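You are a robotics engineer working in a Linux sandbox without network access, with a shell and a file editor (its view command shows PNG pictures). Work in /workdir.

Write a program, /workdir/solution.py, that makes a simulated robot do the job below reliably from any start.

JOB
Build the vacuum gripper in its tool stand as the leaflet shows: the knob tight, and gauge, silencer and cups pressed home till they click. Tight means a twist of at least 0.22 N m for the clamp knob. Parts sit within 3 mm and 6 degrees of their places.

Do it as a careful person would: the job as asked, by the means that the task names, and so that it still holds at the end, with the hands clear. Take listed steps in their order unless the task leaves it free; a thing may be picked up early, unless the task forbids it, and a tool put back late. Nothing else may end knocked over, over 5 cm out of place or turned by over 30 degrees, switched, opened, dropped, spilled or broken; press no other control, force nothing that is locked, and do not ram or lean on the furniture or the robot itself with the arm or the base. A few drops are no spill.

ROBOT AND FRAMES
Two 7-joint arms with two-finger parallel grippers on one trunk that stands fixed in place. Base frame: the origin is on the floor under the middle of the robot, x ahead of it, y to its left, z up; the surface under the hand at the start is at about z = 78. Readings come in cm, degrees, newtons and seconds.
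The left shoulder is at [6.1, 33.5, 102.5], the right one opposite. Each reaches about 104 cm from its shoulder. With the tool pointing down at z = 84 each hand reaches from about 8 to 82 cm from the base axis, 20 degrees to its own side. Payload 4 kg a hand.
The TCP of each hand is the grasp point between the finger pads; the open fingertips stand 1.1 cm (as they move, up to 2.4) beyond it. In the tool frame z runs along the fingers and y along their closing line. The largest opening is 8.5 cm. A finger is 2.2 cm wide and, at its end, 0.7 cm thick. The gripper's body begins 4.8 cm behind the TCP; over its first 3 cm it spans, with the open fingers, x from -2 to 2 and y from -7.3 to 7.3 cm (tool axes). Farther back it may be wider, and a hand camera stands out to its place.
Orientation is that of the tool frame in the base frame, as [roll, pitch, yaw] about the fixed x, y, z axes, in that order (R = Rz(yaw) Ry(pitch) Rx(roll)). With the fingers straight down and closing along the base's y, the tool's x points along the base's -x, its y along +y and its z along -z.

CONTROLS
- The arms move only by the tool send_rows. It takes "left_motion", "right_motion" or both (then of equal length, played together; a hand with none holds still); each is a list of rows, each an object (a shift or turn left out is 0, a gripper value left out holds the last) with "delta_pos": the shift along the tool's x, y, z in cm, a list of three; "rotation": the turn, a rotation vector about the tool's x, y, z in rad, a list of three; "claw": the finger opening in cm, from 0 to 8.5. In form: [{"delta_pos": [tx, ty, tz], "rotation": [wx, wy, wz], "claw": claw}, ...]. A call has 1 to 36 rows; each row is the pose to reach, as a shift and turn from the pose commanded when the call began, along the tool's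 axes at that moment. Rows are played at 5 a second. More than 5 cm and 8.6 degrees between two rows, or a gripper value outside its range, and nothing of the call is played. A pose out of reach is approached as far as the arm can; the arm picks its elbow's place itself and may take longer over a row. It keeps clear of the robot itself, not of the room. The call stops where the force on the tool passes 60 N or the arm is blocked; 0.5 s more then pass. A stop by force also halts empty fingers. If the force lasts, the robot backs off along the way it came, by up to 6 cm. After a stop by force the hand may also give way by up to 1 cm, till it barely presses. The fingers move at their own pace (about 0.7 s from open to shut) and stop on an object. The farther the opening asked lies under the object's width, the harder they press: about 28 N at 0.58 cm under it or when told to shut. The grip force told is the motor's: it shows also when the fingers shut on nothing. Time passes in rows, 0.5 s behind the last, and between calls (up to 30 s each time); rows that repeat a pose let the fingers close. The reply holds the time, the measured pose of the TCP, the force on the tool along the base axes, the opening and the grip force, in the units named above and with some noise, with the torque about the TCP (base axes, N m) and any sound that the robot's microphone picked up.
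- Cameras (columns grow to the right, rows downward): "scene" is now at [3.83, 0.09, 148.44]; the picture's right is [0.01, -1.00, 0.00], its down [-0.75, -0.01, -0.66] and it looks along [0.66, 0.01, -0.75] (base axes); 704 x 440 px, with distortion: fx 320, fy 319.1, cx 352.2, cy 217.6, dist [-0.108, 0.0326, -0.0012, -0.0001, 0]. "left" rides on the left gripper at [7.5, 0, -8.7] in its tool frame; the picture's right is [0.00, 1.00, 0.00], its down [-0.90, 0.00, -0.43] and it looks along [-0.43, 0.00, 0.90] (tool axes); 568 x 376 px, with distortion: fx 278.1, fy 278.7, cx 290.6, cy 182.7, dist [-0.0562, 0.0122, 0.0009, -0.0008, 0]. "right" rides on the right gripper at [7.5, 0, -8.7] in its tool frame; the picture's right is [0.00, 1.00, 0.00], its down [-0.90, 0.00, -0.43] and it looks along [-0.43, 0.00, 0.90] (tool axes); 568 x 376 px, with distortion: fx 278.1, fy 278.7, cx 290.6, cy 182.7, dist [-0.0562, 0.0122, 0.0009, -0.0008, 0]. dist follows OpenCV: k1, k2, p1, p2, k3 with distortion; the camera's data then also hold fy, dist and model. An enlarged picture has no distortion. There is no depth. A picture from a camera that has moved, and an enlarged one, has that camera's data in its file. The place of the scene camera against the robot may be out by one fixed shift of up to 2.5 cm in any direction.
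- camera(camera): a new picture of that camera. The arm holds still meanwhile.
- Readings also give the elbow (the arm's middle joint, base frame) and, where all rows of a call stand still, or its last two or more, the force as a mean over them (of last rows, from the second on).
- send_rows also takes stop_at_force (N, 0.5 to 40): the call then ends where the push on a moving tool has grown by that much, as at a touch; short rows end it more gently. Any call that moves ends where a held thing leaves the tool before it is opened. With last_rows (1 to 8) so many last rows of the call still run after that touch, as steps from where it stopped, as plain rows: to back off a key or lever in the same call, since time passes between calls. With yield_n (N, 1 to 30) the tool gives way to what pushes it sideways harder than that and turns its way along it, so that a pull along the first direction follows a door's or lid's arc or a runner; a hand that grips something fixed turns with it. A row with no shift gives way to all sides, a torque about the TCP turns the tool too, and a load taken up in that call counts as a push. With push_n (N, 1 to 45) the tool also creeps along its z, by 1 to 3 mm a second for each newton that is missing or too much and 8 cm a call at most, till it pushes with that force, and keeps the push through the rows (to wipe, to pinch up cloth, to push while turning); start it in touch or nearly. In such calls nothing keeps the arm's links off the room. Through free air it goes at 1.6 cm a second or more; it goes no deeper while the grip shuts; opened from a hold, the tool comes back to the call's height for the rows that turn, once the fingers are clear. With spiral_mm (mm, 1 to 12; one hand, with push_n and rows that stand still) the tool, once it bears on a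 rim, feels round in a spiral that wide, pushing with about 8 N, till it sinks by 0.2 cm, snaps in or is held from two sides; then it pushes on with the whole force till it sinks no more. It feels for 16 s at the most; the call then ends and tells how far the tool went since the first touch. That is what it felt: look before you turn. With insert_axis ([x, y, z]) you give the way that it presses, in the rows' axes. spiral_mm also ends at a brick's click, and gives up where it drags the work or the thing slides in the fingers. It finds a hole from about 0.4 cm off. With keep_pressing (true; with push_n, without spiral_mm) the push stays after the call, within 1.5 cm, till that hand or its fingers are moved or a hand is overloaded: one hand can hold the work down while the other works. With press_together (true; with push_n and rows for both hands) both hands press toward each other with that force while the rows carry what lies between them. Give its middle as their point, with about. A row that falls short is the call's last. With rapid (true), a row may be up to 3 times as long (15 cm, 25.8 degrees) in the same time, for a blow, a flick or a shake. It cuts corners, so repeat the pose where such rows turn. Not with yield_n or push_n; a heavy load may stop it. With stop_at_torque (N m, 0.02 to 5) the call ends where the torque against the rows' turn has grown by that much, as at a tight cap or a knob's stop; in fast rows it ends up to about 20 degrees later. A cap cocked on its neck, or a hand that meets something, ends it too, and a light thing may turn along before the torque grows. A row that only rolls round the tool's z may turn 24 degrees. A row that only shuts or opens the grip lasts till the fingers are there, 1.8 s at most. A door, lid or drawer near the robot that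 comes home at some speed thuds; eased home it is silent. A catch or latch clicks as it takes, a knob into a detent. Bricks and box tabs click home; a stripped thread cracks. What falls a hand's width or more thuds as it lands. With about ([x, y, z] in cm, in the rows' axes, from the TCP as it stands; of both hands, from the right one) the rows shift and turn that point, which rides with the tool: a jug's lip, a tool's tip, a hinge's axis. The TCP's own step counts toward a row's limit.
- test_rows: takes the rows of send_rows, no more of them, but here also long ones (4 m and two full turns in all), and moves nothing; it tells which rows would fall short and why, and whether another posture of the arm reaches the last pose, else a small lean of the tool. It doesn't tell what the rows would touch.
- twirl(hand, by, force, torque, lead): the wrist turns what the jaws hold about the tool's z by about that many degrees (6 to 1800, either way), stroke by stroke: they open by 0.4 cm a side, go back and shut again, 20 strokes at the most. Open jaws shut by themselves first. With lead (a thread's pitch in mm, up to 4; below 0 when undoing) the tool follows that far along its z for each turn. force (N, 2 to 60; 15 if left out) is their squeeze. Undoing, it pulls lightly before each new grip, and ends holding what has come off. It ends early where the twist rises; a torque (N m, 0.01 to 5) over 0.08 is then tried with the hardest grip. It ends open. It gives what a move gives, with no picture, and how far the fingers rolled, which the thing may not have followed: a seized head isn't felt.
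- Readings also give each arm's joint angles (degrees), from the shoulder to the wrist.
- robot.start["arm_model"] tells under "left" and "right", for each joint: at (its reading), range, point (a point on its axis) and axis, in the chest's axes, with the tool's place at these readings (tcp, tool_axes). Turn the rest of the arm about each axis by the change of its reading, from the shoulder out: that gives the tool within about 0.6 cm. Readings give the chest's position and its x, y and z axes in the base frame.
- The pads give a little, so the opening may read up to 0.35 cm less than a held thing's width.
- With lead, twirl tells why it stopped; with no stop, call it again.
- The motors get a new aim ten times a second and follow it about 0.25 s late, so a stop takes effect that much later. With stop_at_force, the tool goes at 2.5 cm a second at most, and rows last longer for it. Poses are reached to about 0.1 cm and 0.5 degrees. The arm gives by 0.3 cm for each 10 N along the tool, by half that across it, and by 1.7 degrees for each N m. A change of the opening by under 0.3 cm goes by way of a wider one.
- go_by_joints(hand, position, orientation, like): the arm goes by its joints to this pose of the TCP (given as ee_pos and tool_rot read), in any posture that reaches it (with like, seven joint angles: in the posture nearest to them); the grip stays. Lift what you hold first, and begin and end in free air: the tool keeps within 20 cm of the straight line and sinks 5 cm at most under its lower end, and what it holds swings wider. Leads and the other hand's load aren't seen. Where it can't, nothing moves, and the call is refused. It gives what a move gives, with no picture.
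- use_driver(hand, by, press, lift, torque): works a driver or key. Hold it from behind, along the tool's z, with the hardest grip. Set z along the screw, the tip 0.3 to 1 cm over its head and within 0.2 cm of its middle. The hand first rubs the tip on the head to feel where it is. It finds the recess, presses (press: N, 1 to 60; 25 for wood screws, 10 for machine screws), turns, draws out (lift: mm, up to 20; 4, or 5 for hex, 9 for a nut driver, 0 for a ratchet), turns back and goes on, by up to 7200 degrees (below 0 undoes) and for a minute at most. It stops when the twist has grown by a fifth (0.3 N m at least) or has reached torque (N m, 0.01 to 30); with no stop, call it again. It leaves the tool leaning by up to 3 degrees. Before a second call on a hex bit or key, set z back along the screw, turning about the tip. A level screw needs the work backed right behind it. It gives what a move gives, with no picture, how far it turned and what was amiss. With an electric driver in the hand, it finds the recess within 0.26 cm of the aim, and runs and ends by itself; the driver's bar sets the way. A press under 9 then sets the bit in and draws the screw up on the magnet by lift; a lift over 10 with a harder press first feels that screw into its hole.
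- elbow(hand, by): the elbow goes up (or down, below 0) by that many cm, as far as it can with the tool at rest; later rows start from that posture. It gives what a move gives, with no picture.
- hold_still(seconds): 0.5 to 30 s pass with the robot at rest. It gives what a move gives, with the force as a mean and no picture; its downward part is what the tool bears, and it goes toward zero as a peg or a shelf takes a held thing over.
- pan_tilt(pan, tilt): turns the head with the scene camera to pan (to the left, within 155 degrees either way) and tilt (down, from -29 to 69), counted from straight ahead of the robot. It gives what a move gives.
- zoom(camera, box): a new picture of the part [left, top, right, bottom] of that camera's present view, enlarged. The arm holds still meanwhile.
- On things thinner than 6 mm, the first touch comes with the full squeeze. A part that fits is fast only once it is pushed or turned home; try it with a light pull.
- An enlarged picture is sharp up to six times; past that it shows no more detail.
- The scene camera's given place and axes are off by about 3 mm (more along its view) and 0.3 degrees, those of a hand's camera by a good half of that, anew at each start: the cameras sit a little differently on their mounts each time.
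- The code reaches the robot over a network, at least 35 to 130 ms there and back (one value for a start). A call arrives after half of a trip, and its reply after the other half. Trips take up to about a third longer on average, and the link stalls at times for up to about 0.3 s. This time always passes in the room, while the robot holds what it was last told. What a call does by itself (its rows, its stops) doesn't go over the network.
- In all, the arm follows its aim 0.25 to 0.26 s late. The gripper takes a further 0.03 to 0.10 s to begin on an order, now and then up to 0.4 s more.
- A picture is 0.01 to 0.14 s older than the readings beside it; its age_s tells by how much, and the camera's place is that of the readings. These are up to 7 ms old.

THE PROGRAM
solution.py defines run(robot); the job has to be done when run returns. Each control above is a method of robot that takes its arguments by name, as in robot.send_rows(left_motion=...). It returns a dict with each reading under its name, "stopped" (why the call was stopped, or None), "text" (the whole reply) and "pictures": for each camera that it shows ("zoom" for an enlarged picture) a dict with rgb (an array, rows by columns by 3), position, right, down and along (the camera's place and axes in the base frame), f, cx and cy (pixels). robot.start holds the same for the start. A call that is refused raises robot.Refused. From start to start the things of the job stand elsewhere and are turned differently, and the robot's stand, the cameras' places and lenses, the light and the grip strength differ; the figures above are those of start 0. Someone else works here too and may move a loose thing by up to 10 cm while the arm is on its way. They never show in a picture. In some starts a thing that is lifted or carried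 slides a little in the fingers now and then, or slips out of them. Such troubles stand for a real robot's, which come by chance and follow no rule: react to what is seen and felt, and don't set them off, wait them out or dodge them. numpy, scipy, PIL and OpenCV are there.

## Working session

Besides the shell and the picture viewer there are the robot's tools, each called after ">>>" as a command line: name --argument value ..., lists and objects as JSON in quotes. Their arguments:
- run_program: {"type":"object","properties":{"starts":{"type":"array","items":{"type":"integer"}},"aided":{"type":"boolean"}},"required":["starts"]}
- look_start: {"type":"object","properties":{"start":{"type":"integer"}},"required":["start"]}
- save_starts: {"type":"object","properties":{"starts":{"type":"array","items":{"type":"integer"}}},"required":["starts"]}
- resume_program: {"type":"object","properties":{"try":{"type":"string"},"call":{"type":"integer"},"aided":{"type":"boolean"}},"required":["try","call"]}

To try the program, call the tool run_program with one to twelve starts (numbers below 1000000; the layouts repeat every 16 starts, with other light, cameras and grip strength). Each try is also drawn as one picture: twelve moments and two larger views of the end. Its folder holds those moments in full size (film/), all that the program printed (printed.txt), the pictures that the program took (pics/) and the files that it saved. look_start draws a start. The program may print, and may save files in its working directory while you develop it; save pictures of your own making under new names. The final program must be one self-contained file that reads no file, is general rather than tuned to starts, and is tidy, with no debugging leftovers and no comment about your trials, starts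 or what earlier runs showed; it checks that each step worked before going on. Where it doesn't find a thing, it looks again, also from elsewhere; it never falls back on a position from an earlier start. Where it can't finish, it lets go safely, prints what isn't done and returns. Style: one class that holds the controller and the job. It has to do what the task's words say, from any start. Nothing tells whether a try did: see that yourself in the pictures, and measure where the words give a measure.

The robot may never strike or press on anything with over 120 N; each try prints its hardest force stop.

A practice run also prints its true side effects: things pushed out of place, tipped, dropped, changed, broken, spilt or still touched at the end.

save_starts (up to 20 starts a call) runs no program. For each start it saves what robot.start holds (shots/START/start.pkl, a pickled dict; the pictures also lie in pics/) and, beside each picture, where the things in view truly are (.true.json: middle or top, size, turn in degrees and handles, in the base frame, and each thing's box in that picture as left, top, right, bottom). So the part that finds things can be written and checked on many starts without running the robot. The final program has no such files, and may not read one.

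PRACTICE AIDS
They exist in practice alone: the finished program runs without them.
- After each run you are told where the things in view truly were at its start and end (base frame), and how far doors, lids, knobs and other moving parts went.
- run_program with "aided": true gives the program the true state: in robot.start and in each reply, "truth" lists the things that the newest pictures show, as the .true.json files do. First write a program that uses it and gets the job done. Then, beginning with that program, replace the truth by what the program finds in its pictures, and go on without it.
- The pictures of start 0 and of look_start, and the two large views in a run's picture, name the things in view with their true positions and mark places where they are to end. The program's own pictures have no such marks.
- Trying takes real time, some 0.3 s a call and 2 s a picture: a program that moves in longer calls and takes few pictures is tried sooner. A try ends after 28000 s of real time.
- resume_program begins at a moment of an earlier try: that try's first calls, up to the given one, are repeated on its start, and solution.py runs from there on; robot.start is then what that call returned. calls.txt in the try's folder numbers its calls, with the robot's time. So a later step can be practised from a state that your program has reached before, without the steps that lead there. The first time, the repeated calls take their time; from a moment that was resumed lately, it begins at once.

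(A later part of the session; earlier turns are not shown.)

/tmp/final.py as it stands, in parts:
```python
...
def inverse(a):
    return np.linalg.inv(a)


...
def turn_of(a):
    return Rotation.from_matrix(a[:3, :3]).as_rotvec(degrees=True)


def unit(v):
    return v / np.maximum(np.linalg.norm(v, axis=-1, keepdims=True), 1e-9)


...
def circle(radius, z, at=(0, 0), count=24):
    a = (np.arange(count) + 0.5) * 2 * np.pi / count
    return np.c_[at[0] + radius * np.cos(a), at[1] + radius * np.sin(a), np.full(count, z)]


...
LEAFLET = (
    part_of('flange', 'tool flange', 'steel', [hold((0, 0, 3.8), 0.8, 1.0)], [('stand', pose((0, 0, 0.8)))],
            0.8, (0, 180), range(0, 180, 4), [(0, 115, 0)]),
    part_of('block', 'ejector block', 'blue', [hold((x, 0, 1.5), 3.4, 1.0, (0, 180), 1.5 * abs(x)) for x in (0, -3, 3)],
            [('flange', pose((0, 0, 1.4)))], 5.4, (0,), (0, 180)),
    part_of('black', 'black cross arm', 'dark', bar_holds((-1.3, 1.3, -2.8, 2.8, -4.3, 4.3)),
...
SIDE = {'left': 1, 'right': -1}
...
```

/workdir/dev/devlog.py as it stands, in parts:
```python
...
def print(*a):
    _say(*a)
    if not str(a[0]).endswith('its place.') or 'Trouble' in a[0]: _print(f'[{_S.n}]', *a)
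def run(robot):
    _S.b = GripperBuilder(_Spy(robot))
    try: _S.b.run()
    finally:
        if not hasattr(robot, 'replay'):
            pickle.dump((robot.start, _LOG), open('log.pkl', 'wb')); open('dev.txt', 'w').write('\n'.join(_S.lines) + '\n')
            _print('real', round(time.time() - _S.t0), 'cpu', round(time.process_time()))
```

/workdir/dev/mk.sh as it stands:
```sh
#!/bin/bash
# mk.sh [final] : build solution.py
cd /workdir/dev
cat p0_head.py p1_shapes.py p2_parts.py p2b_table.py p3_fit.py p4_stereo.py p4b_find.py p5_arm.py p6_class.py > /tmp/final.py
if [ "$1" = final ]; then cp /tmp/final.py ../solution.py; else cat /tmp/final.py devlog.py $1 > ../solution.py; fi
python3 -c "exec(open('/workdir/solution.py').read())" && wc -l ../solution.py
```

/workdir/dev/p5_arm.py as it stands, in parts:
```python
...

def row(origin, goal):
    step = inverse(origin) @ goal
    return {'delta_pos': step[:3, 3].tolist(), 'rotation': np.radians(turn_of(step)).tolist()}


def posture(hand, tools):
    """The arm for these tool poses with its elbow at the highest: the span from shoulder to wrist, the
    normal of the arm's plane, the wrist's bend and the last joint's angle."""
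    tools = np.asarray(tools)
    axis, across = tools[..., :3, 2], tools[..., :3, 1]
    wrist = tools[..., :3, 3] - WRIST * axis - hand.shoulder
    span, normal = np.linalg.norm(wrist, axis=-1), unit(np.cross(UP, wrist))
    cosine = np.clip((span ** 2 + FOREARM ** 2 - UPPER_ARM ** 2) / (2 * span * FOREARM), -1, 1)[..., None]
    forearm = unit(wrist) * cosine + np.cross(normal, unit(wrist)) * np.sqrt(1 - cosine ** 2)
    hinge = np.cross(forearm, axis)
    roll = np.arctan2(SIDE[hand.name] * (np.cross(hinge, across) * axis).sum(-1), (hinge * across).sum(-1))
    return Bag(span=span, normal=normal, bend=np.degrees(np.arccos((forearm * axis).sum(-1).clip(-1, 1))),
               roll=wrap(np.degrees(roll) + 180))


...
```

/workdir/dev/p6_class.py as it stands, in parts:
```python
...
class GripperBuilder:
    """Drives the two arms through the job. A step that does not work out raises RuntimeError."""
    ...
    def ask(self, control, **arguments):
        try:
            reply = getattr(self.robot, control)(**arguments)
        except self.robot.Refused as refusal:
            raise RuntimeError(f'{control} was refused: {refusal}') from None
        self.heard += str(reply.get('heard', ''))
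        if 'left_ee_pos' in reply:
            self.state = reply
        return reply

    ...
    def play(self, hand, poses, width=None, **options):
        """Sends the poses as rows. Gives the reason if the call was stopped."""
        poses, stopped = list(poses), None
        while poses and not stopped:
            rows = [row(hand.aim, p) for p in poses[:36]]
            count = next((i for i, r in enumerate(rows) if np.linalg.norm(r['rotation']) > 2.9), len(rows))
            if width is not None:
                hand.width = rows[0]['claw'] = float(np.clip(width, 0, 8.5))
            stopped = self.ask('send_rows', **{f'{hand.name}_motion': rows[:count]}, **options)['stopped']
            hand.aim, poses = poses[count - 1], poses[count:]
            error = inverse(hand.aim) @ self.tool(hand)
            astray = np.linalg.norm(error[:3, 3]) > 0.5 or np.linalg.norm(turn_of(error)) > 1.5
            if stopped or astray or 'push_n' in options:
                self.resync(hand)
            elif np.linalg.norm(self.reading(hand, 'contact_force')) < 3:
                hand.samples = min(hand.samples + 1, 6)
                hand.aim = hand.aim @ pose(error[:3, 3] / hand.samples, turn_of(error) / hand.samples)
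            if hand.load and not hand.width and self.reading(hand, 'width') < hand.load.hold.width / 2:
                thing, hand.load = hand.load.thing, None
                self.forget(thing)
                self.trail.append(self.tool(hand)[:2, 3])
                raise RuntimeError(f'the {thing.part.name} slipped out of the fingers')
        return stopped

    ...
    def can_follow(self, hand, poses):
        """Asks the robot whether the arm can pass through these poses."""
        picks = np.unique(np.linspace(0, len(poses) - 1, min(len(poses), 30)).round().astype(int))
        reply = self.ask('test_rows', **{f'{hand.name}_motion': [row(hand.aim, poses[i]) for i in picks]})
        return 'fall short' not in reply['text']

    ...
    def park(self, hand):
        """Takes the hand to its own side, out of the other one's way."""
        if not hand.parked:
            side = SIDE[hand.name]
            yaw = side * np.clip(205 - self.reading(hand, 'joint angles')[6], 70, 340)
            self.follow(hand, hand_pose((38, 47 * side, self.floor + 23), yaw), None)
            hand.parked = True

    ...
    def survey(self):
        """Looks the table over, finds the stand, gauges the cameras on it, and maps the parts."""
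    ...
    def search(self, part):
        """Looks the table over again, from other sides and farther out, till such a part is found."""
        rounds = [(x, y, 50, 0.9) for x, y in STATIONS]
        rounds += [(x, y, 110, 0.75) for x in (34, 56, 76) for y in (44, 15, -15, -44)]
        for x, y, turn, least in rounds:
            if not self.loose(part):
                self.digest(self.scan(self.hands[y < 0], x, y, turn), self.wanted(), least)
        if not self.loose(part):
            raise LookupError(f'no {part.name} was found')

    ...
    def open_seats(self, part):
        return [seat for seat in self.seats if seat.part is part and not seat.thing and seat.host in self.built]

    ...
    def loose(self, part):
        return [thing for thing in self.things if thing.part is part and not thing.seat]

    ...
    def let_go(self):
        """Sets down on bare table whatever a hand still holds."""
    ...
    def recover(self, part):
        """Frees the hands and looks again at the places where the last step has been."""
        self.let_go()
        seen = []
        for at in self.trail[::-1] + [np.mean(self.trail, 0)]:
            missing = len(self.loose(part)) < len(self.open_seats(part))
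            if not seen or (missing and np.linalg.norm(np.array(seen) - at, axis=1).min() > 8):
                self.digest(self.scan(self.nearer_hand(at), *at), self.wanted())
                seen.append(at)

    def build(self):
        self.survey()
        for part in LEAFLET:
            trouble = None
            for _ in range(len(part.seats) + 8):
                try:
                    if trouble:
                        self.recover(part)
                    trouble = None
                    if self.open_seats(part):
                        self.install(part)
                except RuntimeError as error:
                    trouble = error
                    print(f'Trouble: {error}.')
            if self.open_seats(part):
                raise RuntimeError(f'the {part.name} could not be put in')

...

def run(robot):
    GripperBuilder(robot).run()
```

>>> run_program --starts '[101,110]'

```text
start 101: the program ran to its end; ended at 780 s after 324 calls; force stops 0; side effects: none; picture: runs/016_start101/film.png
truly, at the start (base frame, cm): tool stand middle [61.3, -2.5, 78.8], turned -91.0 degrees; tool flange middle [48.6, -4.6, 81.4], turned 82.0 degrees; ejector block middle [57.1, 29.4, 79.9], turned 92.0 degrees; black cross arm middle [75.2, 8.7, 80.1], turned -124.0 degrees; orange cross arm middle [66.6, 25.4, 80.5], turned 64.0 degrees; spacer sleeve middle [46.5, 4.7, 78.9], turned -173.0 degrees; spacer sleeve middle [49.9, -11.4, 78.9], turned 33.0 degrees; spacer sleeve middle [68.8, -32.1, 79.3], turned -105.0 degrees; spacer sleeve middle [56.3, -37.7, 79.3], turned -8.0 degrees; clamp knob middle [76.7, -22.5, 78.9], turned 15.0 degrees; vacuum gauge middle [51.8, -29.2, 80.4], turned -155.0 degrees; bronze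 silencer middle [46.0, -25.0, 80.1], turned 65.0 degrees; suction cup middle [71.2, -3.1, 79.3], turned 131.0 degrees; suction cup middle [69.7, -15.4, 79.5], turned 28.0 degrees; suction cup middle [67.5, -37.0, 79.7], turned -155.0 degrees; suction cup middle [59.4, -27.0, 79.7], turned -42.0 degrees
truly, at the end (base frame, cm): tool stand middle [61.3, -2.5, 78.8], turned -91.0 degrees; tool flange middle [61.3, -2.5, 82.2], turned 91.0 degrees; ejector block middle [61.3, -2.4, 81.7], turned -90.0 degrees; black cross arm middle [61.3, -2.5, 84.7], turned 136.0 degrees; orange cross arm middle [61.3, -2.5, 84.7], turned 46.0 degrees; spacer sleeve middle [46.5, 4.7, 78.9], turned -173.0 degrees; spacer sleeve middle [49.9, -11.4, 78.9], turned 33.0 degrees; spacer sleeve middle [68.8, -32.1, 79.3], turned -105.0 degrees; spacer sleeve middle [56.3, -37.7, 79.3], turned -7.0 degrees; clamp knob middle [61.3, -2.5, 84.9], turned 33.0 degrees; vacuum gauge middle [61.3, 3.2, 83.6], turned -90.0 degrees; bronze silencer middle [33.0, -3.9, 80.1], turned 67.0 degrees; suction cup middle [71.2, -3.1, 79.3], turned 131.0 degrees; suction cup middle [69.7, -15.4, 79.5], turned 28.0 degrees; suction cup middle [67.5, -37.0, 79.7], turned -155.0 degrees; suction cup middle [59.4, -27.0, 79.7], turned -42.0 degrees
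[117] Trouble: the left arm cannot reach [61. -3. 90.].
[142] Trouble: the left arm cannot reach [61.  0. 90.].
[155] Trouble: the left arm cannot reach [30. -1. 88.].
[309] Trouble: the silencer does not sit in the fingers as it should.
[315] Trouble: the right arm cannot reach [ 17.  -9. 111.].
[316] Trouble: the right arm cannot reach [ 17.  -9. 111.].
[317] Trouble: the right arm cannot reach [ 17.  -9. 111.].
[318] Trouble: the right arm cannot reach [ 17.  -9. 111.].
[319] Trouble: the right arm cannot reach [ 17.  -9. 111.].
[320] Trouble: the right arm cannot reach [ 17.  -9. 111.].
[321] Trouble: the right arm cannot reach [ 17.  -9. 111.].
[322] Trouble: the right arm cannot reach [ 17.  -9. 111.].
[322] Stopping: the silencer could not be put in.
[324] Not done: silencer, spacer sleeve, spacer sleeve, spacer sleeve, spacer sleeve, suction cup, suction cup, suction cup, suction cup.

start 110: the program ran to its end; ended at 258 s after 137 calls; force stops 0; side effects: none; picture: runs/016_start110/film.png
truly, at the start (base frame, cm): tool stand middle [59.0, 10.9, 78.8], turned 46.0 degrees; tool flange middle [47.4, 29.3, 81.8], turned -157.0 degrees; ejector block middle [46.8, 44.8, 79.9], turned -83.0 degrees; black cross arm middle [71.9, 19.2, 80.1], turned -87.0 degrees; orange cross arm middle [60.3, 38.9, 80.5], turned 98.0 degrees; spacer sleeve middle [42.4, -9.0, 78.9], turned 167.0 degrees; spacer sleeve middle [43.1, 1.4, 78.9], turned -110.0 degrees; spacer sleeve middle [64.9, -23.8, 79.3], turned -20.0 degrees; spacer sleeve middle [60.2, -7.3, 79.3], turned 175.0 degrees; clamp knob middle [50.3, -4.1, 79.3], turned -105.0 degrees; vacuum gauge middle [53.1, -18.6, 80.4], turned 2.0 degrees; bronze silencer middle [55.7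, -8.1, 80.5], turned 106.0 degrees; suction cup middle [58.4, -2.9, 79.7], turned 96.0 degrees; suction cup middle [41.7, 6.5, 79.3], turned -163.0 degrees; suction cup middle [64.7, -17.9, 79.7], turned -57.0 degrees; suction cup middle [53.1, -26.3, 79.7], turned 37.0 degrees
truly, at the end (base frame, cm): tool stand middle [59.0, 10.9, 78.8], turned 46.0 degrees; tool flange middle [59.0, 10.9, 82.2], turned -134.0 degrees; ejector block middle [33.0, 19.9, 79.5], turned -99.0 degrees; black cross arm middle [71.9, 19.2, 80.1], turned -87.0 degrees; orange cross arm middle [60.3, 38.9, 80.5], turned 98.0 degrees; spacer sleeve middle [42.4, -9.0, 78.9], turned 167.0 degrees; spacer sleeve middle [43.1, 1.4, 78.9], turned -110.0 degrees; spacer sleeve middle [64.9, -23.8, 79.3], turned -20.0 degrees; spacer sleeve middle [60.2, -7.3, 79.3], turned 175.0 degrees; clamp knob middle [50.3, -4.1, 79.3], turned -105.0 degrees; vacuum gauge middle [53.1, -18.6, 80.4], turned 2.0 degrees; bronze silencer middle [55.7, -8.1, 80.5], turned 106.0 degrees; suction cup middle [58.4, -2.9, 79.7], turned 96.0 degrees; suction cup middle [41.7, 6.5, 79.3], turned -163.0 degrees; suction cup middle [64.7, -17.9, 79.7], turned -57.0 degrees; suction cup middle [53.1, -26.3, 79.7], turned 37.0 degrees
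[122] Trouble: the left arm cannot reach [61. 13. 90.].
[123] Trouble: the left arm cannot reach [35. 22. 85.].
[129] Trouble: the left arm cannot reach [ 17.  25. 111.].
[130] Trouble: the left arm cannot reach [ 17.  25. 111.].
[131] Trouble: the left arm cannot reach [ 17.  25. 111.].
[132] Trouble: the left arm cannot reach [ 17.  25. 111.].
[133] Trouble: the left arm cannot reach [ 17.  25. 111.].
[134] Trouble: the left arm cannot reach [ 17.  25. 111.].
[135] Trouble: the left arm cannot reach [ 17.  25. 111.].
[135] Stopping: the ejector block could not be put in.
[137] Not done: ejector block, black cross arm, orange cross arm, clamp knob, vacuum gauge, silencer, spacer sleeve, spacer sleeve, spacer sleeve, spacer sleeve, suction cup, suction cup, suction cup, suction cup.
```

```bash
cd /workdir/runs; ls 016_start101; cut -c1-250 016_start101/dev.txt | head -100
```

```text
calls.txt
film
film.png
pics
printed.txt
solution.pycut: 016_start101/dev.txt: No such file or directory
```

```bash
cd /workdir/dev; python3 - <<'E'
s=open('devlog.py').read()
s=s.replace("if not hasattr(robot, 'replay'):","if type(robot).__name__ != 'Replay':")
open('devlog.py','w').write(s)
s=open('p6_class.py').read()
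a=s.index("    def build(self):"); b=s.index("def run(robot):")
s=s[:a]+'''    def attempt(self, step, *arguments):
        """Runs the step and tells whether it worked out."""
        try:
            step(*arguments)
        except RuntimeError as error:
            print(f'Trouble: {error}.')
            return False
        return True

    def build(self):
        self.survey()
        for part in LEAFLET:
            for _ in range(len(part.seats) + 8):
                if self.open_seats(part) and not self.attempt(self.install, part):
                    self.attempt(self.recover, part)
            if self.open_seats(part):
                raise RuntimeError(f'the {part.name} could not be put in')

    def run(self):
        self.attempt(self.build)
        self.attempt(self.let_go)
        for hand in self.hands:
            self.attempt(self.park, hand)
        missing = [seat.part.name for seat in self.seats if not seat.thing]
        print(f'Not done: {", ".join(missing)}.' if missing else 'The vacuum gripper is built.')


'''+s[b:]
s=s.replace("raise LookupError(","raise RuntimeError(")
s=s.replace('''        if not self.loose(part):
            self.search(part)
        plan =''','''        self.let_go()
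        if not self.loose(part):
            self.search(part)
        plan =''')
s=s.replace('''        side = SIDE[hand.name]
        azimuth = np.degrees(np.arctan2(y -''','''        side, x, y = SIDE[hand.name], np.clip(x, 44, 78), np.clip(y, -44, 44)
        azimuth = np.degrees(np.arctan2(y -''')
open('p6_class.py','w').write(s)
E
cat > stop_at_trouble.py <<'E'
def _att(self, step, *a):
    if step.__name__ in ('build',):
        try: step(*a)
        except RuntimeError as e: print('Trouble', e)
        return True
    if step.__name__ in ('let_go','park'): return True
    step(*a); return True
GripperBuilder.attempt=_att
E
./mk.sh stop_at_trouble.py
```

```text
1498 ../solution.py
```

>>> run_program --starts '[101,110]'

```text
start 101: the program ran to its end; ended at 194 s after 97 calls; force stops 0; side effects: none; picture: runs/017_start101/film.png
truly, at the start (base frame, cm): tool stand middle [61.3, -2.5, 78.8], turned -91.0 degrees; tool flange middle [48.6, -4.6, 81.4], turned 82.0 degrees; ejector block middle [57.1, 29.4, 79.9], turned 92.0 degrees; black cross arm middle [75.2, 8.7, 80.1], turned -124.0 degrees; orange cross arm middle [66.6, 25.4, 80.5], turned 64.0 degrees; spacer sleeve middle [46.5, 4.7, 78.9], turned -173.0 degrees; spacer sleeve middle [49.9, -11.4, 78.9], turned 33.0 degrees; spacer sleeve middle [68.8, -32.1, 79.3], turned -105.0 degrees; spacer sleeve middle [56.3, -37.7, 79.3], turned -8.0 degrees; clamp knob middle [76.7, -22.5, 78.9], turned 15.0 degrees; vacuum gauge middle [51.8, -29.2, 80.4], turned -155.0 degrees; bronze silencer middle [46.0, -25.0, 80.1], turned 65.0 degrees; suction cup middle [71.2, -3.1, 79.3], turned 131.0 degrees; suction cup middle [69.7, -15.4, 79.5], turned 28.0 degrees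; suction cup middle [67.5, -37.0, 79.7], turned -155.0 degrees; suction cup middle [59.4, -27.0, 79.7], turned -42.0 degrees
truly, at the end (base frame, cm): tool stand middle [61.3, -2.5, 78.8], turned -91.0 degrees; tool flange middle [49.0, -5.5, 81.4], turned 81.0 degrees; ejector block middle [57.1, 29.4, 79.9], turned 92.0 degrees; black cross arm middle [75.2, 8.7, 80.1], turned -124.0 degrees; orange cross arm middle [66.6, 25.4, 80.5], turned 64.0 degrees; spacer sleeve middle [46.5, 4.7, 78.9], turned -173.0 degrees; spacer sleeve middle [49.9, -11.4, 78.9], turned 33.0 degrees; spacer sleeve middle [68.8, -32.1, 79.3], turned -105.0 degrees; spacer sleeve middle [56.3, -37.7, 79.3], turned -8.0 degrees; clamp knob middle [76.7, -22.5, 78.9], turned 15.0 degrees; vacuum gauge middle [51.8, -29.2, 80.4], turned -155.0 degrees; bronze silencer middle [46.0, -25.0, 80.1], turned 65.0 degrees; suction cup middle [71.2, -3.1, 79.3], turned 131.0 degrees; suction cup middle [69.7, -15.4, 79.5], turned 28.0 degrees; suction cup middle [67.5, -37.0, 79.7], turned -155.0 degrees; suction cup middle [59.4, -27.0, 79.7], turned -42.0 degrees
[97] Trouble the tool flange slipped out of the fingers
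[97] Not done: tool flange, ejector block, black cross arm, orange cross arm, clamp knob, vacuum gauge, silencer, spacer sleeve, spacer sleeve, spacer sleeve, spacer sleeve, suction cup, suction cup, suction cup, suction cup.
real 270 cpu 100

start 110: the program ran to its end; ended at 274 s after 141 calls; force stops 0; side effects: vg lower is still touched; picture: runs/017_start110/film.png
truly, at the start (base frame, cm): tool stand middle [59.0, 10.9, 78.8], turned 46.0 degrees; tool flange middle [47.4, 29.3, 81.8], turned -157.0 degrees; ejector block middle [46.8, 44.8, 79.9], turned -83.0 degrees; black cross arm middle [71.9, 19.2, 80.1], turned -87.0 degrees; orange cross arm middle [60.3, 38.9, 80.5], turned 98.0 degrees; spacer sleeve middle [42.4, -9.0, 78.9], turned 167.0 degrees; spacer sleeve middle [43.1, 1.4, 78.9], turned -110.0 degrees; spacer sleeve middle [64.9, -23.8, 79.3], turned -20.0 degrees; spacer sleeve middle [60.2, -7.3, 79.3], turned 175.0 degrees; clamp knob middle [50.3, -4.1, 79.3], turned -105.0 degrees; vacuum gauge middle [53.1, -18.6, 80.4], turned 2.0 degrees; bronze silencer middle [55.7, -8.1, 80.5], turned 106.0 degrees; suction cup middle [58.4, -2.9, 79.7], turned 96.0 degrees; suction cup middle [41.7, 6.5, 79.3], turned -163.0 degrees; suction cup middle [64.7, -17.9, 79.7], turned -57.0 degrees; suction cup middle [53.1, -26.3, 79.7], turned 37.0 degrees
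truly, at the end (base frame, cm): tool stand middle [59.0, 10.9, 78.8], turned 46.0 degrees; tool flange middle [59.0, 10.8, 82.2], turned 46.0 degrees; ejector block middle [59.0, 10.8, 81.7], turned 45.0 degrees; black cross arm middle [71.9, 19.1, 81.6], turned -88.0 degrees; orange cross arm middle [60.3, 38.9, 80.5], turned 98.0 degrees; spacer sleeve middle [42.4, -9.0, 78.9], turned 167.0 degrees; spacer sleeve middle [43.1, 1.4, 78.9], turned -110.0 degrees; spacer sleeve middle [64.9, -23.8, 79.3], turned -20.0 degrees; spacer sleeve middle [60.2, -7.3, 79.3], turned 175.0 degrees; clamp knob middle [50.3, -4.1, 79.3], turned -105.0 degrees; vacuum gauge middle [53.1, -18.6, 80.4], turned 2.0 degrees; bronze silencer middle [55.7, -8.1, 80.5], turned 106.0 degrees; suction cup middle [58.4, -2.9, 79.7], turned 96.0 degrees; suction cup middle [41.7, 6.5, 79.3], turned -163.0 degrees; suction cup middle [64.7, -17.9, 79.7], turned -57.0 degrees; suction cup middle [53.1, -26.3, 79.7], turned 37.0 degrees
[141] Trouble the left arm cannot reach [59.  9. 90.]
[141] Not done: black cross arm, orange cross arm, clamp knob, vacuum gauge, silencer, spacer sleeve, spacer sleeve, spacer sleeve, spacer sleeve, suction cup, suction cup, suction cup, suction cup.
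real 379 cpu 118
```

```bash
cd /workdir/runs; cut -c1-700 017_start101/dev.txt | head -40;  cut -c1-700 017_start110/dev.txt | head -40
```

```text
[50 80s] elbow {'hand': 'right', 'by': 25} ->  {}
[62 98s]   locate stand [61.3  -2.48 78.09] y-90.6 t0.2 moved [-0.  0. -0.] m0.88 c0.85
[73 123s] elbow {'hand': 'left', 'by': 25} ->  {}
[85 142s] calib True [61.31 -2.48 77.97] y-90.5 t0.0 [(array([ 7.49, -0.13, -8.81]), array([-0.29, -0.05, -0.1 ])), (array([ 7.59,  0.11, -8.82]), array([-0.15, -0.1 ,  0.04]))] floor 77.972
[85 142s] survey 17729 sleeve [ 50. -11.] t0 1.72; cup [ 59. -27.] t0 1.70; knob [ 77. -23.] t1 1.68; sleeve [ 56. -38.] t0 1.66; block [57. 29.] t0 1.62; sleeve [ 69. -32.] t0 1.58; gauge [ 52. -29.] t0 1.56; cup [71. -3.] t0 1.55; cup [ 68. -37.] t0 1.52; sleeve [46.  5.] t0 1.46; silencer [ 46. -25.] t0 1.39; cup [ 70. -15.] t0 1.34; black [75.  9.] t1 1.31; orange [67. 25.] t1 1.28; flange [49. -5.] t0 1.25
[85 142s] plan flange left c0.8 hold(0, 0, 3.8) take [48.6 -4.6 83.3] y150 lean[-0.  0.] -> seat [61.3 -2.5 84. ] y-121 lean[-0.  0.] (0.3s)
[90 178s]   locate flange [48.55 -4.6  77.85] y81.0 t0.0 moved [-0.05  0.01 -0.2 ] m0.88 c0.88
[90 178s] plan flange left c1.3 hold(0, 0, 3.8) take [48.6 -4.6 83.1] y156 lean[ 0. -0.] -> seat [61.3 -2.5 84. ] y164 lean[-0.  0.] (0.3s)
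[97 188s] heard thud
[97 188s] send_rows {} -> stopped in row 12 (left hand): the held thing left the tool; the commanded pose is now the {}
[97 194s] Trouble the tool flange slipped out of the fingers
[97 194s] Not done: tool flange, ejector block, black cross arm, orange cross arm, clamp knob, vacuum gauge, silencer, spacer sleeve, spacer sleeve, spacer sleeve, spacer sleeve, suction cup, suction cup, suction cup, suction cup.
[63 104s]   locate stand [59.06 10.85 77.73] y45.4 t0.0 moved [-0. -0.  0.] m0.87 c0.88
[64 104s] elbow {'hand': 'left', 'by': 25} ->  {}
[75 129s] elbow {'hand': 'right', 'by': 25} ->  {}
[87 148s] calib True [59.03 10.87 77.97] y45.3 t0.0 [(array([ 7.53,  0.03, -8.59]), array([-0.08, -0.07, -0.07])), (array([ 7.44, -0.03, -8.81]), array([-0.09, -0.09,  0.14]))] floor 77.972
[87 148s] survey 22094 sleeve [42. -9.] t0 1.76; cup [ 53. -26.] t0 1.76; sleeve [60. -7.] t0 1.71; knob [50. -4.] t0 1.70; cup [58. -3.] t0 1.64; silencer [56. -8.] t0 1.63; sleeve [ 65. -24.] t0 1.63; gauge [ 53. -19.] t0 1.61; sleeve [43.  1.] t0 1.56; cup [42.  6.] t0 1.55; block [47. 45.] t1 1.52; cup [ 65. -18.] t1 1.50; black [72. 19.] t1 1.26; orange [60. 39.] t0 1.20; flange [48. 29.] t1 1.16; silencer [41. -9.] t0 1.01; sleeve [57. -8.] t92 1.01
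[87 148s] plan flange left c6.2 hold(0, 0, 3.8) take [47.7 29.2 83.3] y-179 lean[-1.  0.] -> seat [59.  10.9 84. ] y-135 lean[-0.  0.] (0.6s)
[94 190s]   locate flange [47.43 29.24 78.3 ] y23.1 t0.0 moved [-0.25  0.05  0.19] m0.89 c0.97
[94 190s] plan flange left c2.2 hold(0, 0, 3.8) take [47.4 29.2 83.5] y-112 lean[-0. -0.] -> seat [59.  10.9 84. ] y90 lean[-0.  0.] (0.3s)
[100 202s] elbow {'hand': 'left', 'by': 25} ->  {}
[103 214s]   grip [ 0.01  0.02 -0.01] [-0.   1.8  1.9] [0.82 0.81 0.86] w 0.81 42.4
[103 214s]   host stand [-0.08  0.   -0.  ] [ 0.  -0.   0.1] 0.89
[105 217s]   insert True err [ 0.02  0.02 -0.06] F [ 0.  -0.1 -0.1] calls 2
[110 222s]   locate flange [58.99 10.79 78.74] y-135.2 t0.2 moved [ 0.01 -0.03 -0.03] m0.96 c0.95
[110 222s]   host stand [ 0.02 -0.01  0.  ] [0.  0.  0.1] 0.9
[110 222s]   seat error [-0.03 -0.02 -0.03] y179.3 t0.2
[110 222s] The tool flange is in its place.
[110 222s] plan block left c5.0 hold(3, 0, 1.5) take [46.5 47.8 81.1] y97 lean[-0. -1.] -> seat [61.1 12.9 83. ] y45 lean[0. 0.] (0.4s)
[115 230s]   locate block [46.82 44.74 78.44] y-82.9 t0.0 moved [-0.09 -0.05  0.18] m0.98 c0.57
[115 230s] plan block left c0.3 hold(0, 0, 1.5) take [46.8 44.7 81.3] y97 lean[ 0. -0.] -> seat [59.  10.8 83. ] y-135 lean[0. 0.] (0.2s)
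[123 246s]   grip [-0.01  0.03 -0.03] [ 0.  -0.1 -0.1] [0.89 0.89 0.89] w 3.4 41.9
[123 246s]   host flange [-0.  0.  0.] [ 0.  0. -0.] 0.0
[125 253s]   insert True err [0.07 0.01 0.11] F [ 0.6  0.4 -1.7] calls 2
[130 257s]   locate block [59.05 10.79 80.28] y44.7 t0.0 moved [0.06 0.01 0.11] m0.92 c0.68
[130 257s]   host flange [ 0.06 -0.01  0.  ] [ 0.  0. -0.] 0.88
[130 257s]   seat error [-0.02 -0.03  0.11] y-0.1 t0.0
[130 257s] The ejector block is in its place.
[130 257s] plan black left c1.4 hold(1.3, 0, 0.9) take [71.8 20.3 80.6] y-87 lean[ 0. -0.] -> seat [59.1 12.1 85.2] y-90 lean[0. 0.] (0.2s)
[135 263s]   locate black [71.89 19.28 78.09] y92.4 t0.0 moved [0.01 0.22 0.12] m0.85 c0.80
[135 263s] plan black left c1.1 hold(1.3, 0, 0.9) take [71.8 20.6 80.7] y-88 lean[0. 0.] -> seat [59.   9.5 85.2] y90 lean[0. 0.] (0.3s)
[141 273s] SHORT left hand would fall short: row 27, 28, 29, 30 (row 27: joint 6, 7 at its end (1 is at the shoulder); short by 0.4 cm and 76.0 degrees; another posture of the arm reaches the last pose)
[141 273s] Trouble the left arm cannot reach [59.  9. 90.]
[141 273s] Not done: black cross arm, orange cross arm, clamp knob, vacuum gauge, silencer, spacer sleeve, spacer sleeve, spacer sleeve, spacer sleeve, suction cup, suction cup, suction cup, suction cup.
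```

```bash
cd /workdir/dev; python3 - <<'E'
s=open('p5_arm.py').read()
a=s.index("def row(origin"); b=s.index("def posture")
s=s[:a]+'''def rows_of(origin, poses):
    """The poses as rows for the robot, with turns that go on past half a circle."""
    rows, last = [], np.zeros(3)
    for step in inverse(origin) @ np.array(poses):
        turn = turn_of(step)
        last = min((turn, turn - 360 * unit(turn)), key=lambda t: np.linalg.norm(t - last))
        rows.append({'delta_pos': step[:3, 3].tolist(), 'rotation': np.radians(last).tolist()})
    return rows


'''+s[b:]
open('p5_arm.py','w').write(s)
s=open('p6_class.py').read()
s=s.replace("rows = [row(hand.aim, p) for p in poses[:36]]","rows = rows_of(hand.aim, poses[:36])")
s=s.replace("[row(hand.aim, poses[i]) for i in picks]","rows_of(hand.aim, [poses[i] for i in picks])")
open('p6_class.py','w').write(s)
E
./mk.sh
```

```text
1495 ../solution.py
```

>>> run_program --starts '[101,110,97,105]'

```text
start 101: the program ran to its end; ended at 934 s after 413 calls; force stops 0; side effects: none; picture: runs/018_start101/film.png
truly, at the start (base frame, cm): tool stand middle [61.3, -2.5, 78.8], turned -91.0 degrees; tool flange middle [48.6, -4.6, 81.4], turned 82.0 degrees; ejector block middle [57.1, 29.4, 79.9], turned 92.0 degrees; black cross arm middle [75.2, 8.7, 80.1], turned -124.0 degrees; orange cross arm middle [66.6, 25.4, 80.5], turned 64.0 degrees; spacer sleeve middle [46.5, 4.7, 78.9], turned -173.0 degrees; spacer sleeve middle [49.9, -11.4, 78.9], turned 33.0 degrees; spacer sleeve middle [68.8, -32.1, 79.3], turned -105.0 degrees; spacer sleeve middle [56.3, -37.7, 79.3], turned -8.0 degrees; clamp knob middle [76.7, -22.5, 78.9], turned 15.0 degrees; vacuum gauge middle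 [51.8, -29.2, 80.4], turned -155.0 degrees; bronze silencer middle [46.0, -25.0, 80.1], turned 65.0 degrees; suction cup middle [71.2, -3.1, 79.3], turned 131.0 degrees; suction cup middle [69.7, -15.4, 79.5], turned 28.0 degrees; suction cup middle [67.5, -37.0, 79.7], turned -155.0 degrees; suction cup middle [59.4, -27.0, 79.7], turned -42.0 degrees
truly, at the end (base frame, cm): tool stand middle [61.3, -2.5, 78.8], turned -91.0 degrees; tool flange middle [61.3, -2.5, 82.2], turned 90.0 degrees; ejector block middle [61.4, -2.4, 81.7], turned -90.0 degrees; black cross arm middle [61.4, -2.5, 84.7], turned 136.0 degrees; orange cross arm middle [61.4, -2.5, 84.7], turned -136.0 degrees; spacer sleeve middle [66.6, 2.5, 84.9], turned -156.0 degrees; spacer sleeve middle [66.6, -7.4, 84.9], turned 138.0 degrees; spacer sleeve middle [56.2, 2.5, 84.9], turned 13.0 degrees; spacer sleeve middle [56.2, -7.4, 84.9], turned -38.0 degrees; clamp knob middle [61.3, -2.5, 84.9], turned -76.0 degrees; vacuum gauge middle [61.4, 3.2, 83.6], turned -91.0 degrees; bronze silencer middle [61.4, -8.0, 83.7], turned 65.0 degrees; suction cup middle [66.5, 2.6, 87.2], turned 86.0 degrees; suction cup middle [56.2, 2.5, 87.2], turned 74.0 degrees; suction cup middle [66.5, -7.5, 87.2], turned -124.0 degrees; suction cup middle [56.2, -7.5, 87.2], turned 18.0 degrees
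[413] The vacuum gripper is built.
real 1067 cpu 212

start 110: the program ran to its end; ended at 1525 s after 668 calls; force stops 0; side effects: none; picture: runs/018_start110/film.png
truly, at the start (base frame, cm): tool stand middle [59.0, 10.9, 78.8], turned 46.0 degrees; tool flange middle [47.4, 29.3, 81.8], turned -157.0 degrees; ejector block middle [46.8, 44.8, 79.9], turned -83.0 degrees; black cross arm middle [71.9, 19.2, 80.1], turned -87.0 degrees; orange cross arm middle [60.3, 38.9, 80.5], turned 98.0 degrees; spacer sleeve middle [42.4, -9.0, 78.9], turned 167.0 degrees; spacer sleeve middle [43.1, 1.4, 78.9], turned -110.0 degrees; spacer sleeve middle [64.9, -23.8, 79.3], turned -20.0 degrees; spacer sleeve middle [60.2, -7.3, 79.3], turned 175.0 degrees; clamp knob middle [50.3, -4.1, 79.3], turned -105.0 degrees; vacuum gauge middle [53.1, -18.6, 80.4], turned 2.0 degrees; bronze silencer middle [55.7, -8.1, 80.5], turned 106.0 degrees; suction cup middle [58.4, -2.9, 79.7], turned 96.0 degrees; suction cup middle [41.7, 6.5, 79.3], turned -163.0 degrees; suction cup middle [64.7, -17.9, 79.7], turned -57.0 degrees; suction cup middle [53.1, -26.3, 79.7], turned 37.0 degrees
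truly, at the end (base frame, cm): tool stand middle [59.0, 10.9, 78.8], turned 46.0 degrees; tool flange middle [59.0, 10.9, 82.2], turned -135.0 degrees; ejector block middle [59.0, 10.9, 81.7], turned 44.0 degrees; black cross arm middle [59.0, 10.9, 84.7], turned -90.0 degrees; orange cross arm middle [59.0, 10.9, 84.7], turned -1.0 degrees; spacer sleeve middle [42.4, -9.0, 78.9], turned 167.0 degrees; spacer sleeve middle [43.1, 1.4, 78.9], turned -110.0 degrees; spacer sleeve middle [64.9, -23.8, 79.3], turned -20.0 degrees; spacer sleeve middle [60.2, -7.3, 79.3], turned 175.0 degrees; clamp knob middle [59.0, 10.9, 84.9], turned -107.0 degrees; vacuum gauge middle [55.0, 7.0, 83.6], turned 45.0 degrees; bronze silencer middle [63.0, 14.8, 83.7], turned -106.0 degrees; suction cup middle [58.4, -2.9, 79.7], turned 96.0 degrees; suction cup middle [41.7, 6.5, 79.3], turned -163.0 degrees; suction cup middle [64.7, -17.9, 79.7], turned -57.0 degrees; suction cup middle [53.1, -26.3, 79.7], turned 37.0 degrees
[236] Trouble: the silencer does not sit in the fingers as it should.
[269] Trouble: the silencer is not seen in its place.
[299] Trouble: the silencer is not seen in its place.
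[312] Trouble: the silencer is not where it was seen.
[422] Trouble: the silencer is not where it was seen.
[510] Trouble: the silencer is not where it was seen.
[631] Trouble: the silencer is not where it was seen.
[644] Trouble: the silencer is not where it was seen.
[659] Trouble: the silencer is not where it was seen.
[666] Trouble: the silencer could not be put in.
[668] Not done: silencer, spacer sleeve, spacer sleeve, spacer sleeve, spacer sleeve, suction cup, suction cup, suction cup, suction cup.
real 1718 cpu 557

start 97: the program ran to its end; ended at 1021 s after 449 calls; force stops 0; side effects: none; picture: runs/018_start97/film.png
truly, at the start (base frame, cm): tool stand middle [56.6, -2.3, 78.8], turned -94.0 degrees; tool flange middle [68.8, 9.2, 81.4], turned -174.0 degrees; ejector block middle [47.6, 22.7, 79.9], turned -79.0 degrees; black cross arm middle [44.3, 11.1, 80.1], turned 179.0 degrees; orange cross arm middle [59.9, 23.5, 80.5], turned 134.0 degrees; spacer sleeve middle [66.2, -1.6, 78.9], turned 42.0 degrees; spacer sleeve middle [74.1, -13.0, 78.9], turned 124.0 degrees; spacer sleeve middle [47.9, -30.9, 79.3], turned -60.0 degrees; spacer sleeve middle [45.3, -41.7, 79.3], turned -151.0 degrees; clamp knob middle [41.3, -12.9, 78.9], turned -74.0 degrees; vacuum gauge middle [63.2, -31.8, 80.4], turned -24.0 degrees; bronze silencer middle [67.2, -5.7, 80.1], turned -106.0 degrees; suction cup middle [46.8, 5.3, 79.3], turned -162.0 degrees; suction cup middle [57.5, -32.5, 79.7], turned -8.0 degrees; suction cup middle [65.9, -15.4, 79.5], turned -48.0 degrees; suction cup middle [48.7, -22.7, 79.7], turned -87.0 degrees
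truly, at the end (base frame, cm): tool stand middle [56.6, -2.3, 78.8], turned -94.0 degrees; tool flange middle [56.6, -2.3, 82.2], turned 86.0 degrees; ejector block middle [56.6, -2.4, 81.7], turned -94.0 degrees; black cross arm middle [56.6, -2.4, 84.7], turned 131.0 degrees; orange cross arm middle [56.6, -2.4, 84.7], turned -139.0 degrees; spacer sleeve middle [51.1, -7.1, 84.9], turned 97.0 degrees; spacer sleeve middle [51.8, 3.1, 84.9], turned 107.0 degrees; spacer sleeve middle [61.3, -7.9, 84.9], turned -65.0 degrees; spacer sleeve middle [62.1, 2.3, 84.9], turned 100.0 degrees; clamp knob middle [56.6, -2.3, 84.9], turned -59.0 degrees; vacuum gauge middle [57.0, 3.2, 83.6], turned -93.0 degrees; bronze silencer middle [56.2, -8.0, 83.7], turned -4.0 degrees; suction cup middle [62.0, 2.3, 87.2], turned -60.0 degrees; suction cup middle [51.9, 3.1, 87.2], turned 108.0 degrees; suction cup middle [51.1, -7.1, 87.2], turned -11.0 degrees; suction cup middle [61.3, -7.8, 87.2], turned -105.0 degrees
[178] Trouble: the clamp knob was not gripped.
[321] Trouble: the spacer sleeve is not where it was seen.
[338] Trouble: the hand was stopped above the spacer sleeve.
[449] The vacuum gripper is built.
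real 1160 cpu 255

start 105: the program ran to its end; ended at 1788 s after 807 calls; force stops 0; side effects: none; picture: runs/018_start105/film.png
truly, at the start (base frame, cm): tool stand middle [69.7, 9.8, 78.8], turned 88.0 degrees; tool flange middle [80.1, 31.1, 81.7], turned 21.0 degrees; ejector block middle [58.1, 44.7, 79.9], turned 104.0 degrees; black cross arm middle [73.3, 40.1, 80.5], turned -92.0 degrees; orange cross arm middle [66.6, 40.3, 80.5], turned -92.0 degrees; spacer sleeve middle [79.8, 6.1, 78.9], turned -121.0 degrees; spacer sleeve middle [55.5, 22.3, 78.9], turned -96.0 degrees; spacer sleeve middle [70.5, -21.5, 79.3], turned 20.0 degrees; spacer sleeve middle [61.0, -7.6, 79.3], turned 78.0 degrees; clamp knob middle [81.7, -4.7, 78.9], turned -9.0 degrees; vacuum gauge middle [75.7, -24.7, 80.4], turned -94.0 degrees; bronze silencer middle [68.7, -5.3, 79.3], turned -180.0 degrees; suction cup middle [53.0, 13.7, 79.3], turned 24.0 degrees; suction cup middle [59.8, 7.2, 79.3], turned 80.0 degrees; suction cup middle [65.5, -22.5, 79.7], turned 41.0 degrees; suction cup middle [72.6, -17.2, 79.7], turned -173.0 degrees
truly, at the end (base frame, cm): tool stand middle [69.7, 9.8, 78.8], turned 88.0 degrees; tool flange middle [69.7, 9.8, 82.2], turned -91.0 degrees; ejector block middle [69.7, 9.8, 81.7], turned 88.0 degrees; black cross arm middle [69.7, 9.8, 84.7], turned 134.0 degrees; orange cross arm middle [69.7, 9.8, 84.7], turned 44.0 degrees; spacer sleeve middle [74.8, 4.5, 84.9], turned -167.0 degrees; spacer sleeve middle [64.6, 4.8, 84.9], turned -99.0 degrees; spacer sleeve middle [74.9, 14.8, 84.9], turned 29.0 degrees; spacer sleeve middle [64.8, 14.9, 84.9], turned -177.0 degrees; clamp knob middle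 [69.7, 9.8, 84.9], turned 147.0 degrees; vacuum gauge middle [69.5, 4.2, 83.6], turned -92.0 degrees; bronze silencer middle [69.9, 15.4, 83.7], turned 53.0 degrees; suction cup middle [53.0, 13.7, 79.3], turned 24.0 degrees; suction cup middle [59.8, 7.2, 79.3], turned 80.0 degrees; suction cup middle [65.5, -22.5, 79.7], turned 41.0 degrees; suction cup middle [72.6, -17.2, 79.7], turned -173.0 degrees
[243] Trouble: the silencer is not where it was seen.
[343] Trouble: the silencer is not where it was seen.
[386] Trouble: the silencer is not where it was seen.
[473] Trouble: the silencer is not where it was seen.
[565] Trouble: the spacer sleeve is not seen in its place.
[577] Trouble: the spacer sleeve is not where it was seen.
[651] Trouble: the spacer sleeve is not where it was seen.
[660] Trouble: the right arm cannot reach [ 55. -40.  88.].
[673] Trouble: the spacer sleeve is not where it was seen.
[721] Trouble: the right arm cannot reach [ 57. -47.  87.].
[733] Trouble: the spacer sleeve is not where it was seen.
[784] Trouble: the spacer sleeve is not where it was seen.
[797] Trouble: the spacer sleeve is not where it was seen.
[805] Trouble: the spacer sleeve could not be put in.
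[807] Not done: spacer sleeve, suction cup, suction cup, suction cup, suction cup.
real 2002 cpu 603
```

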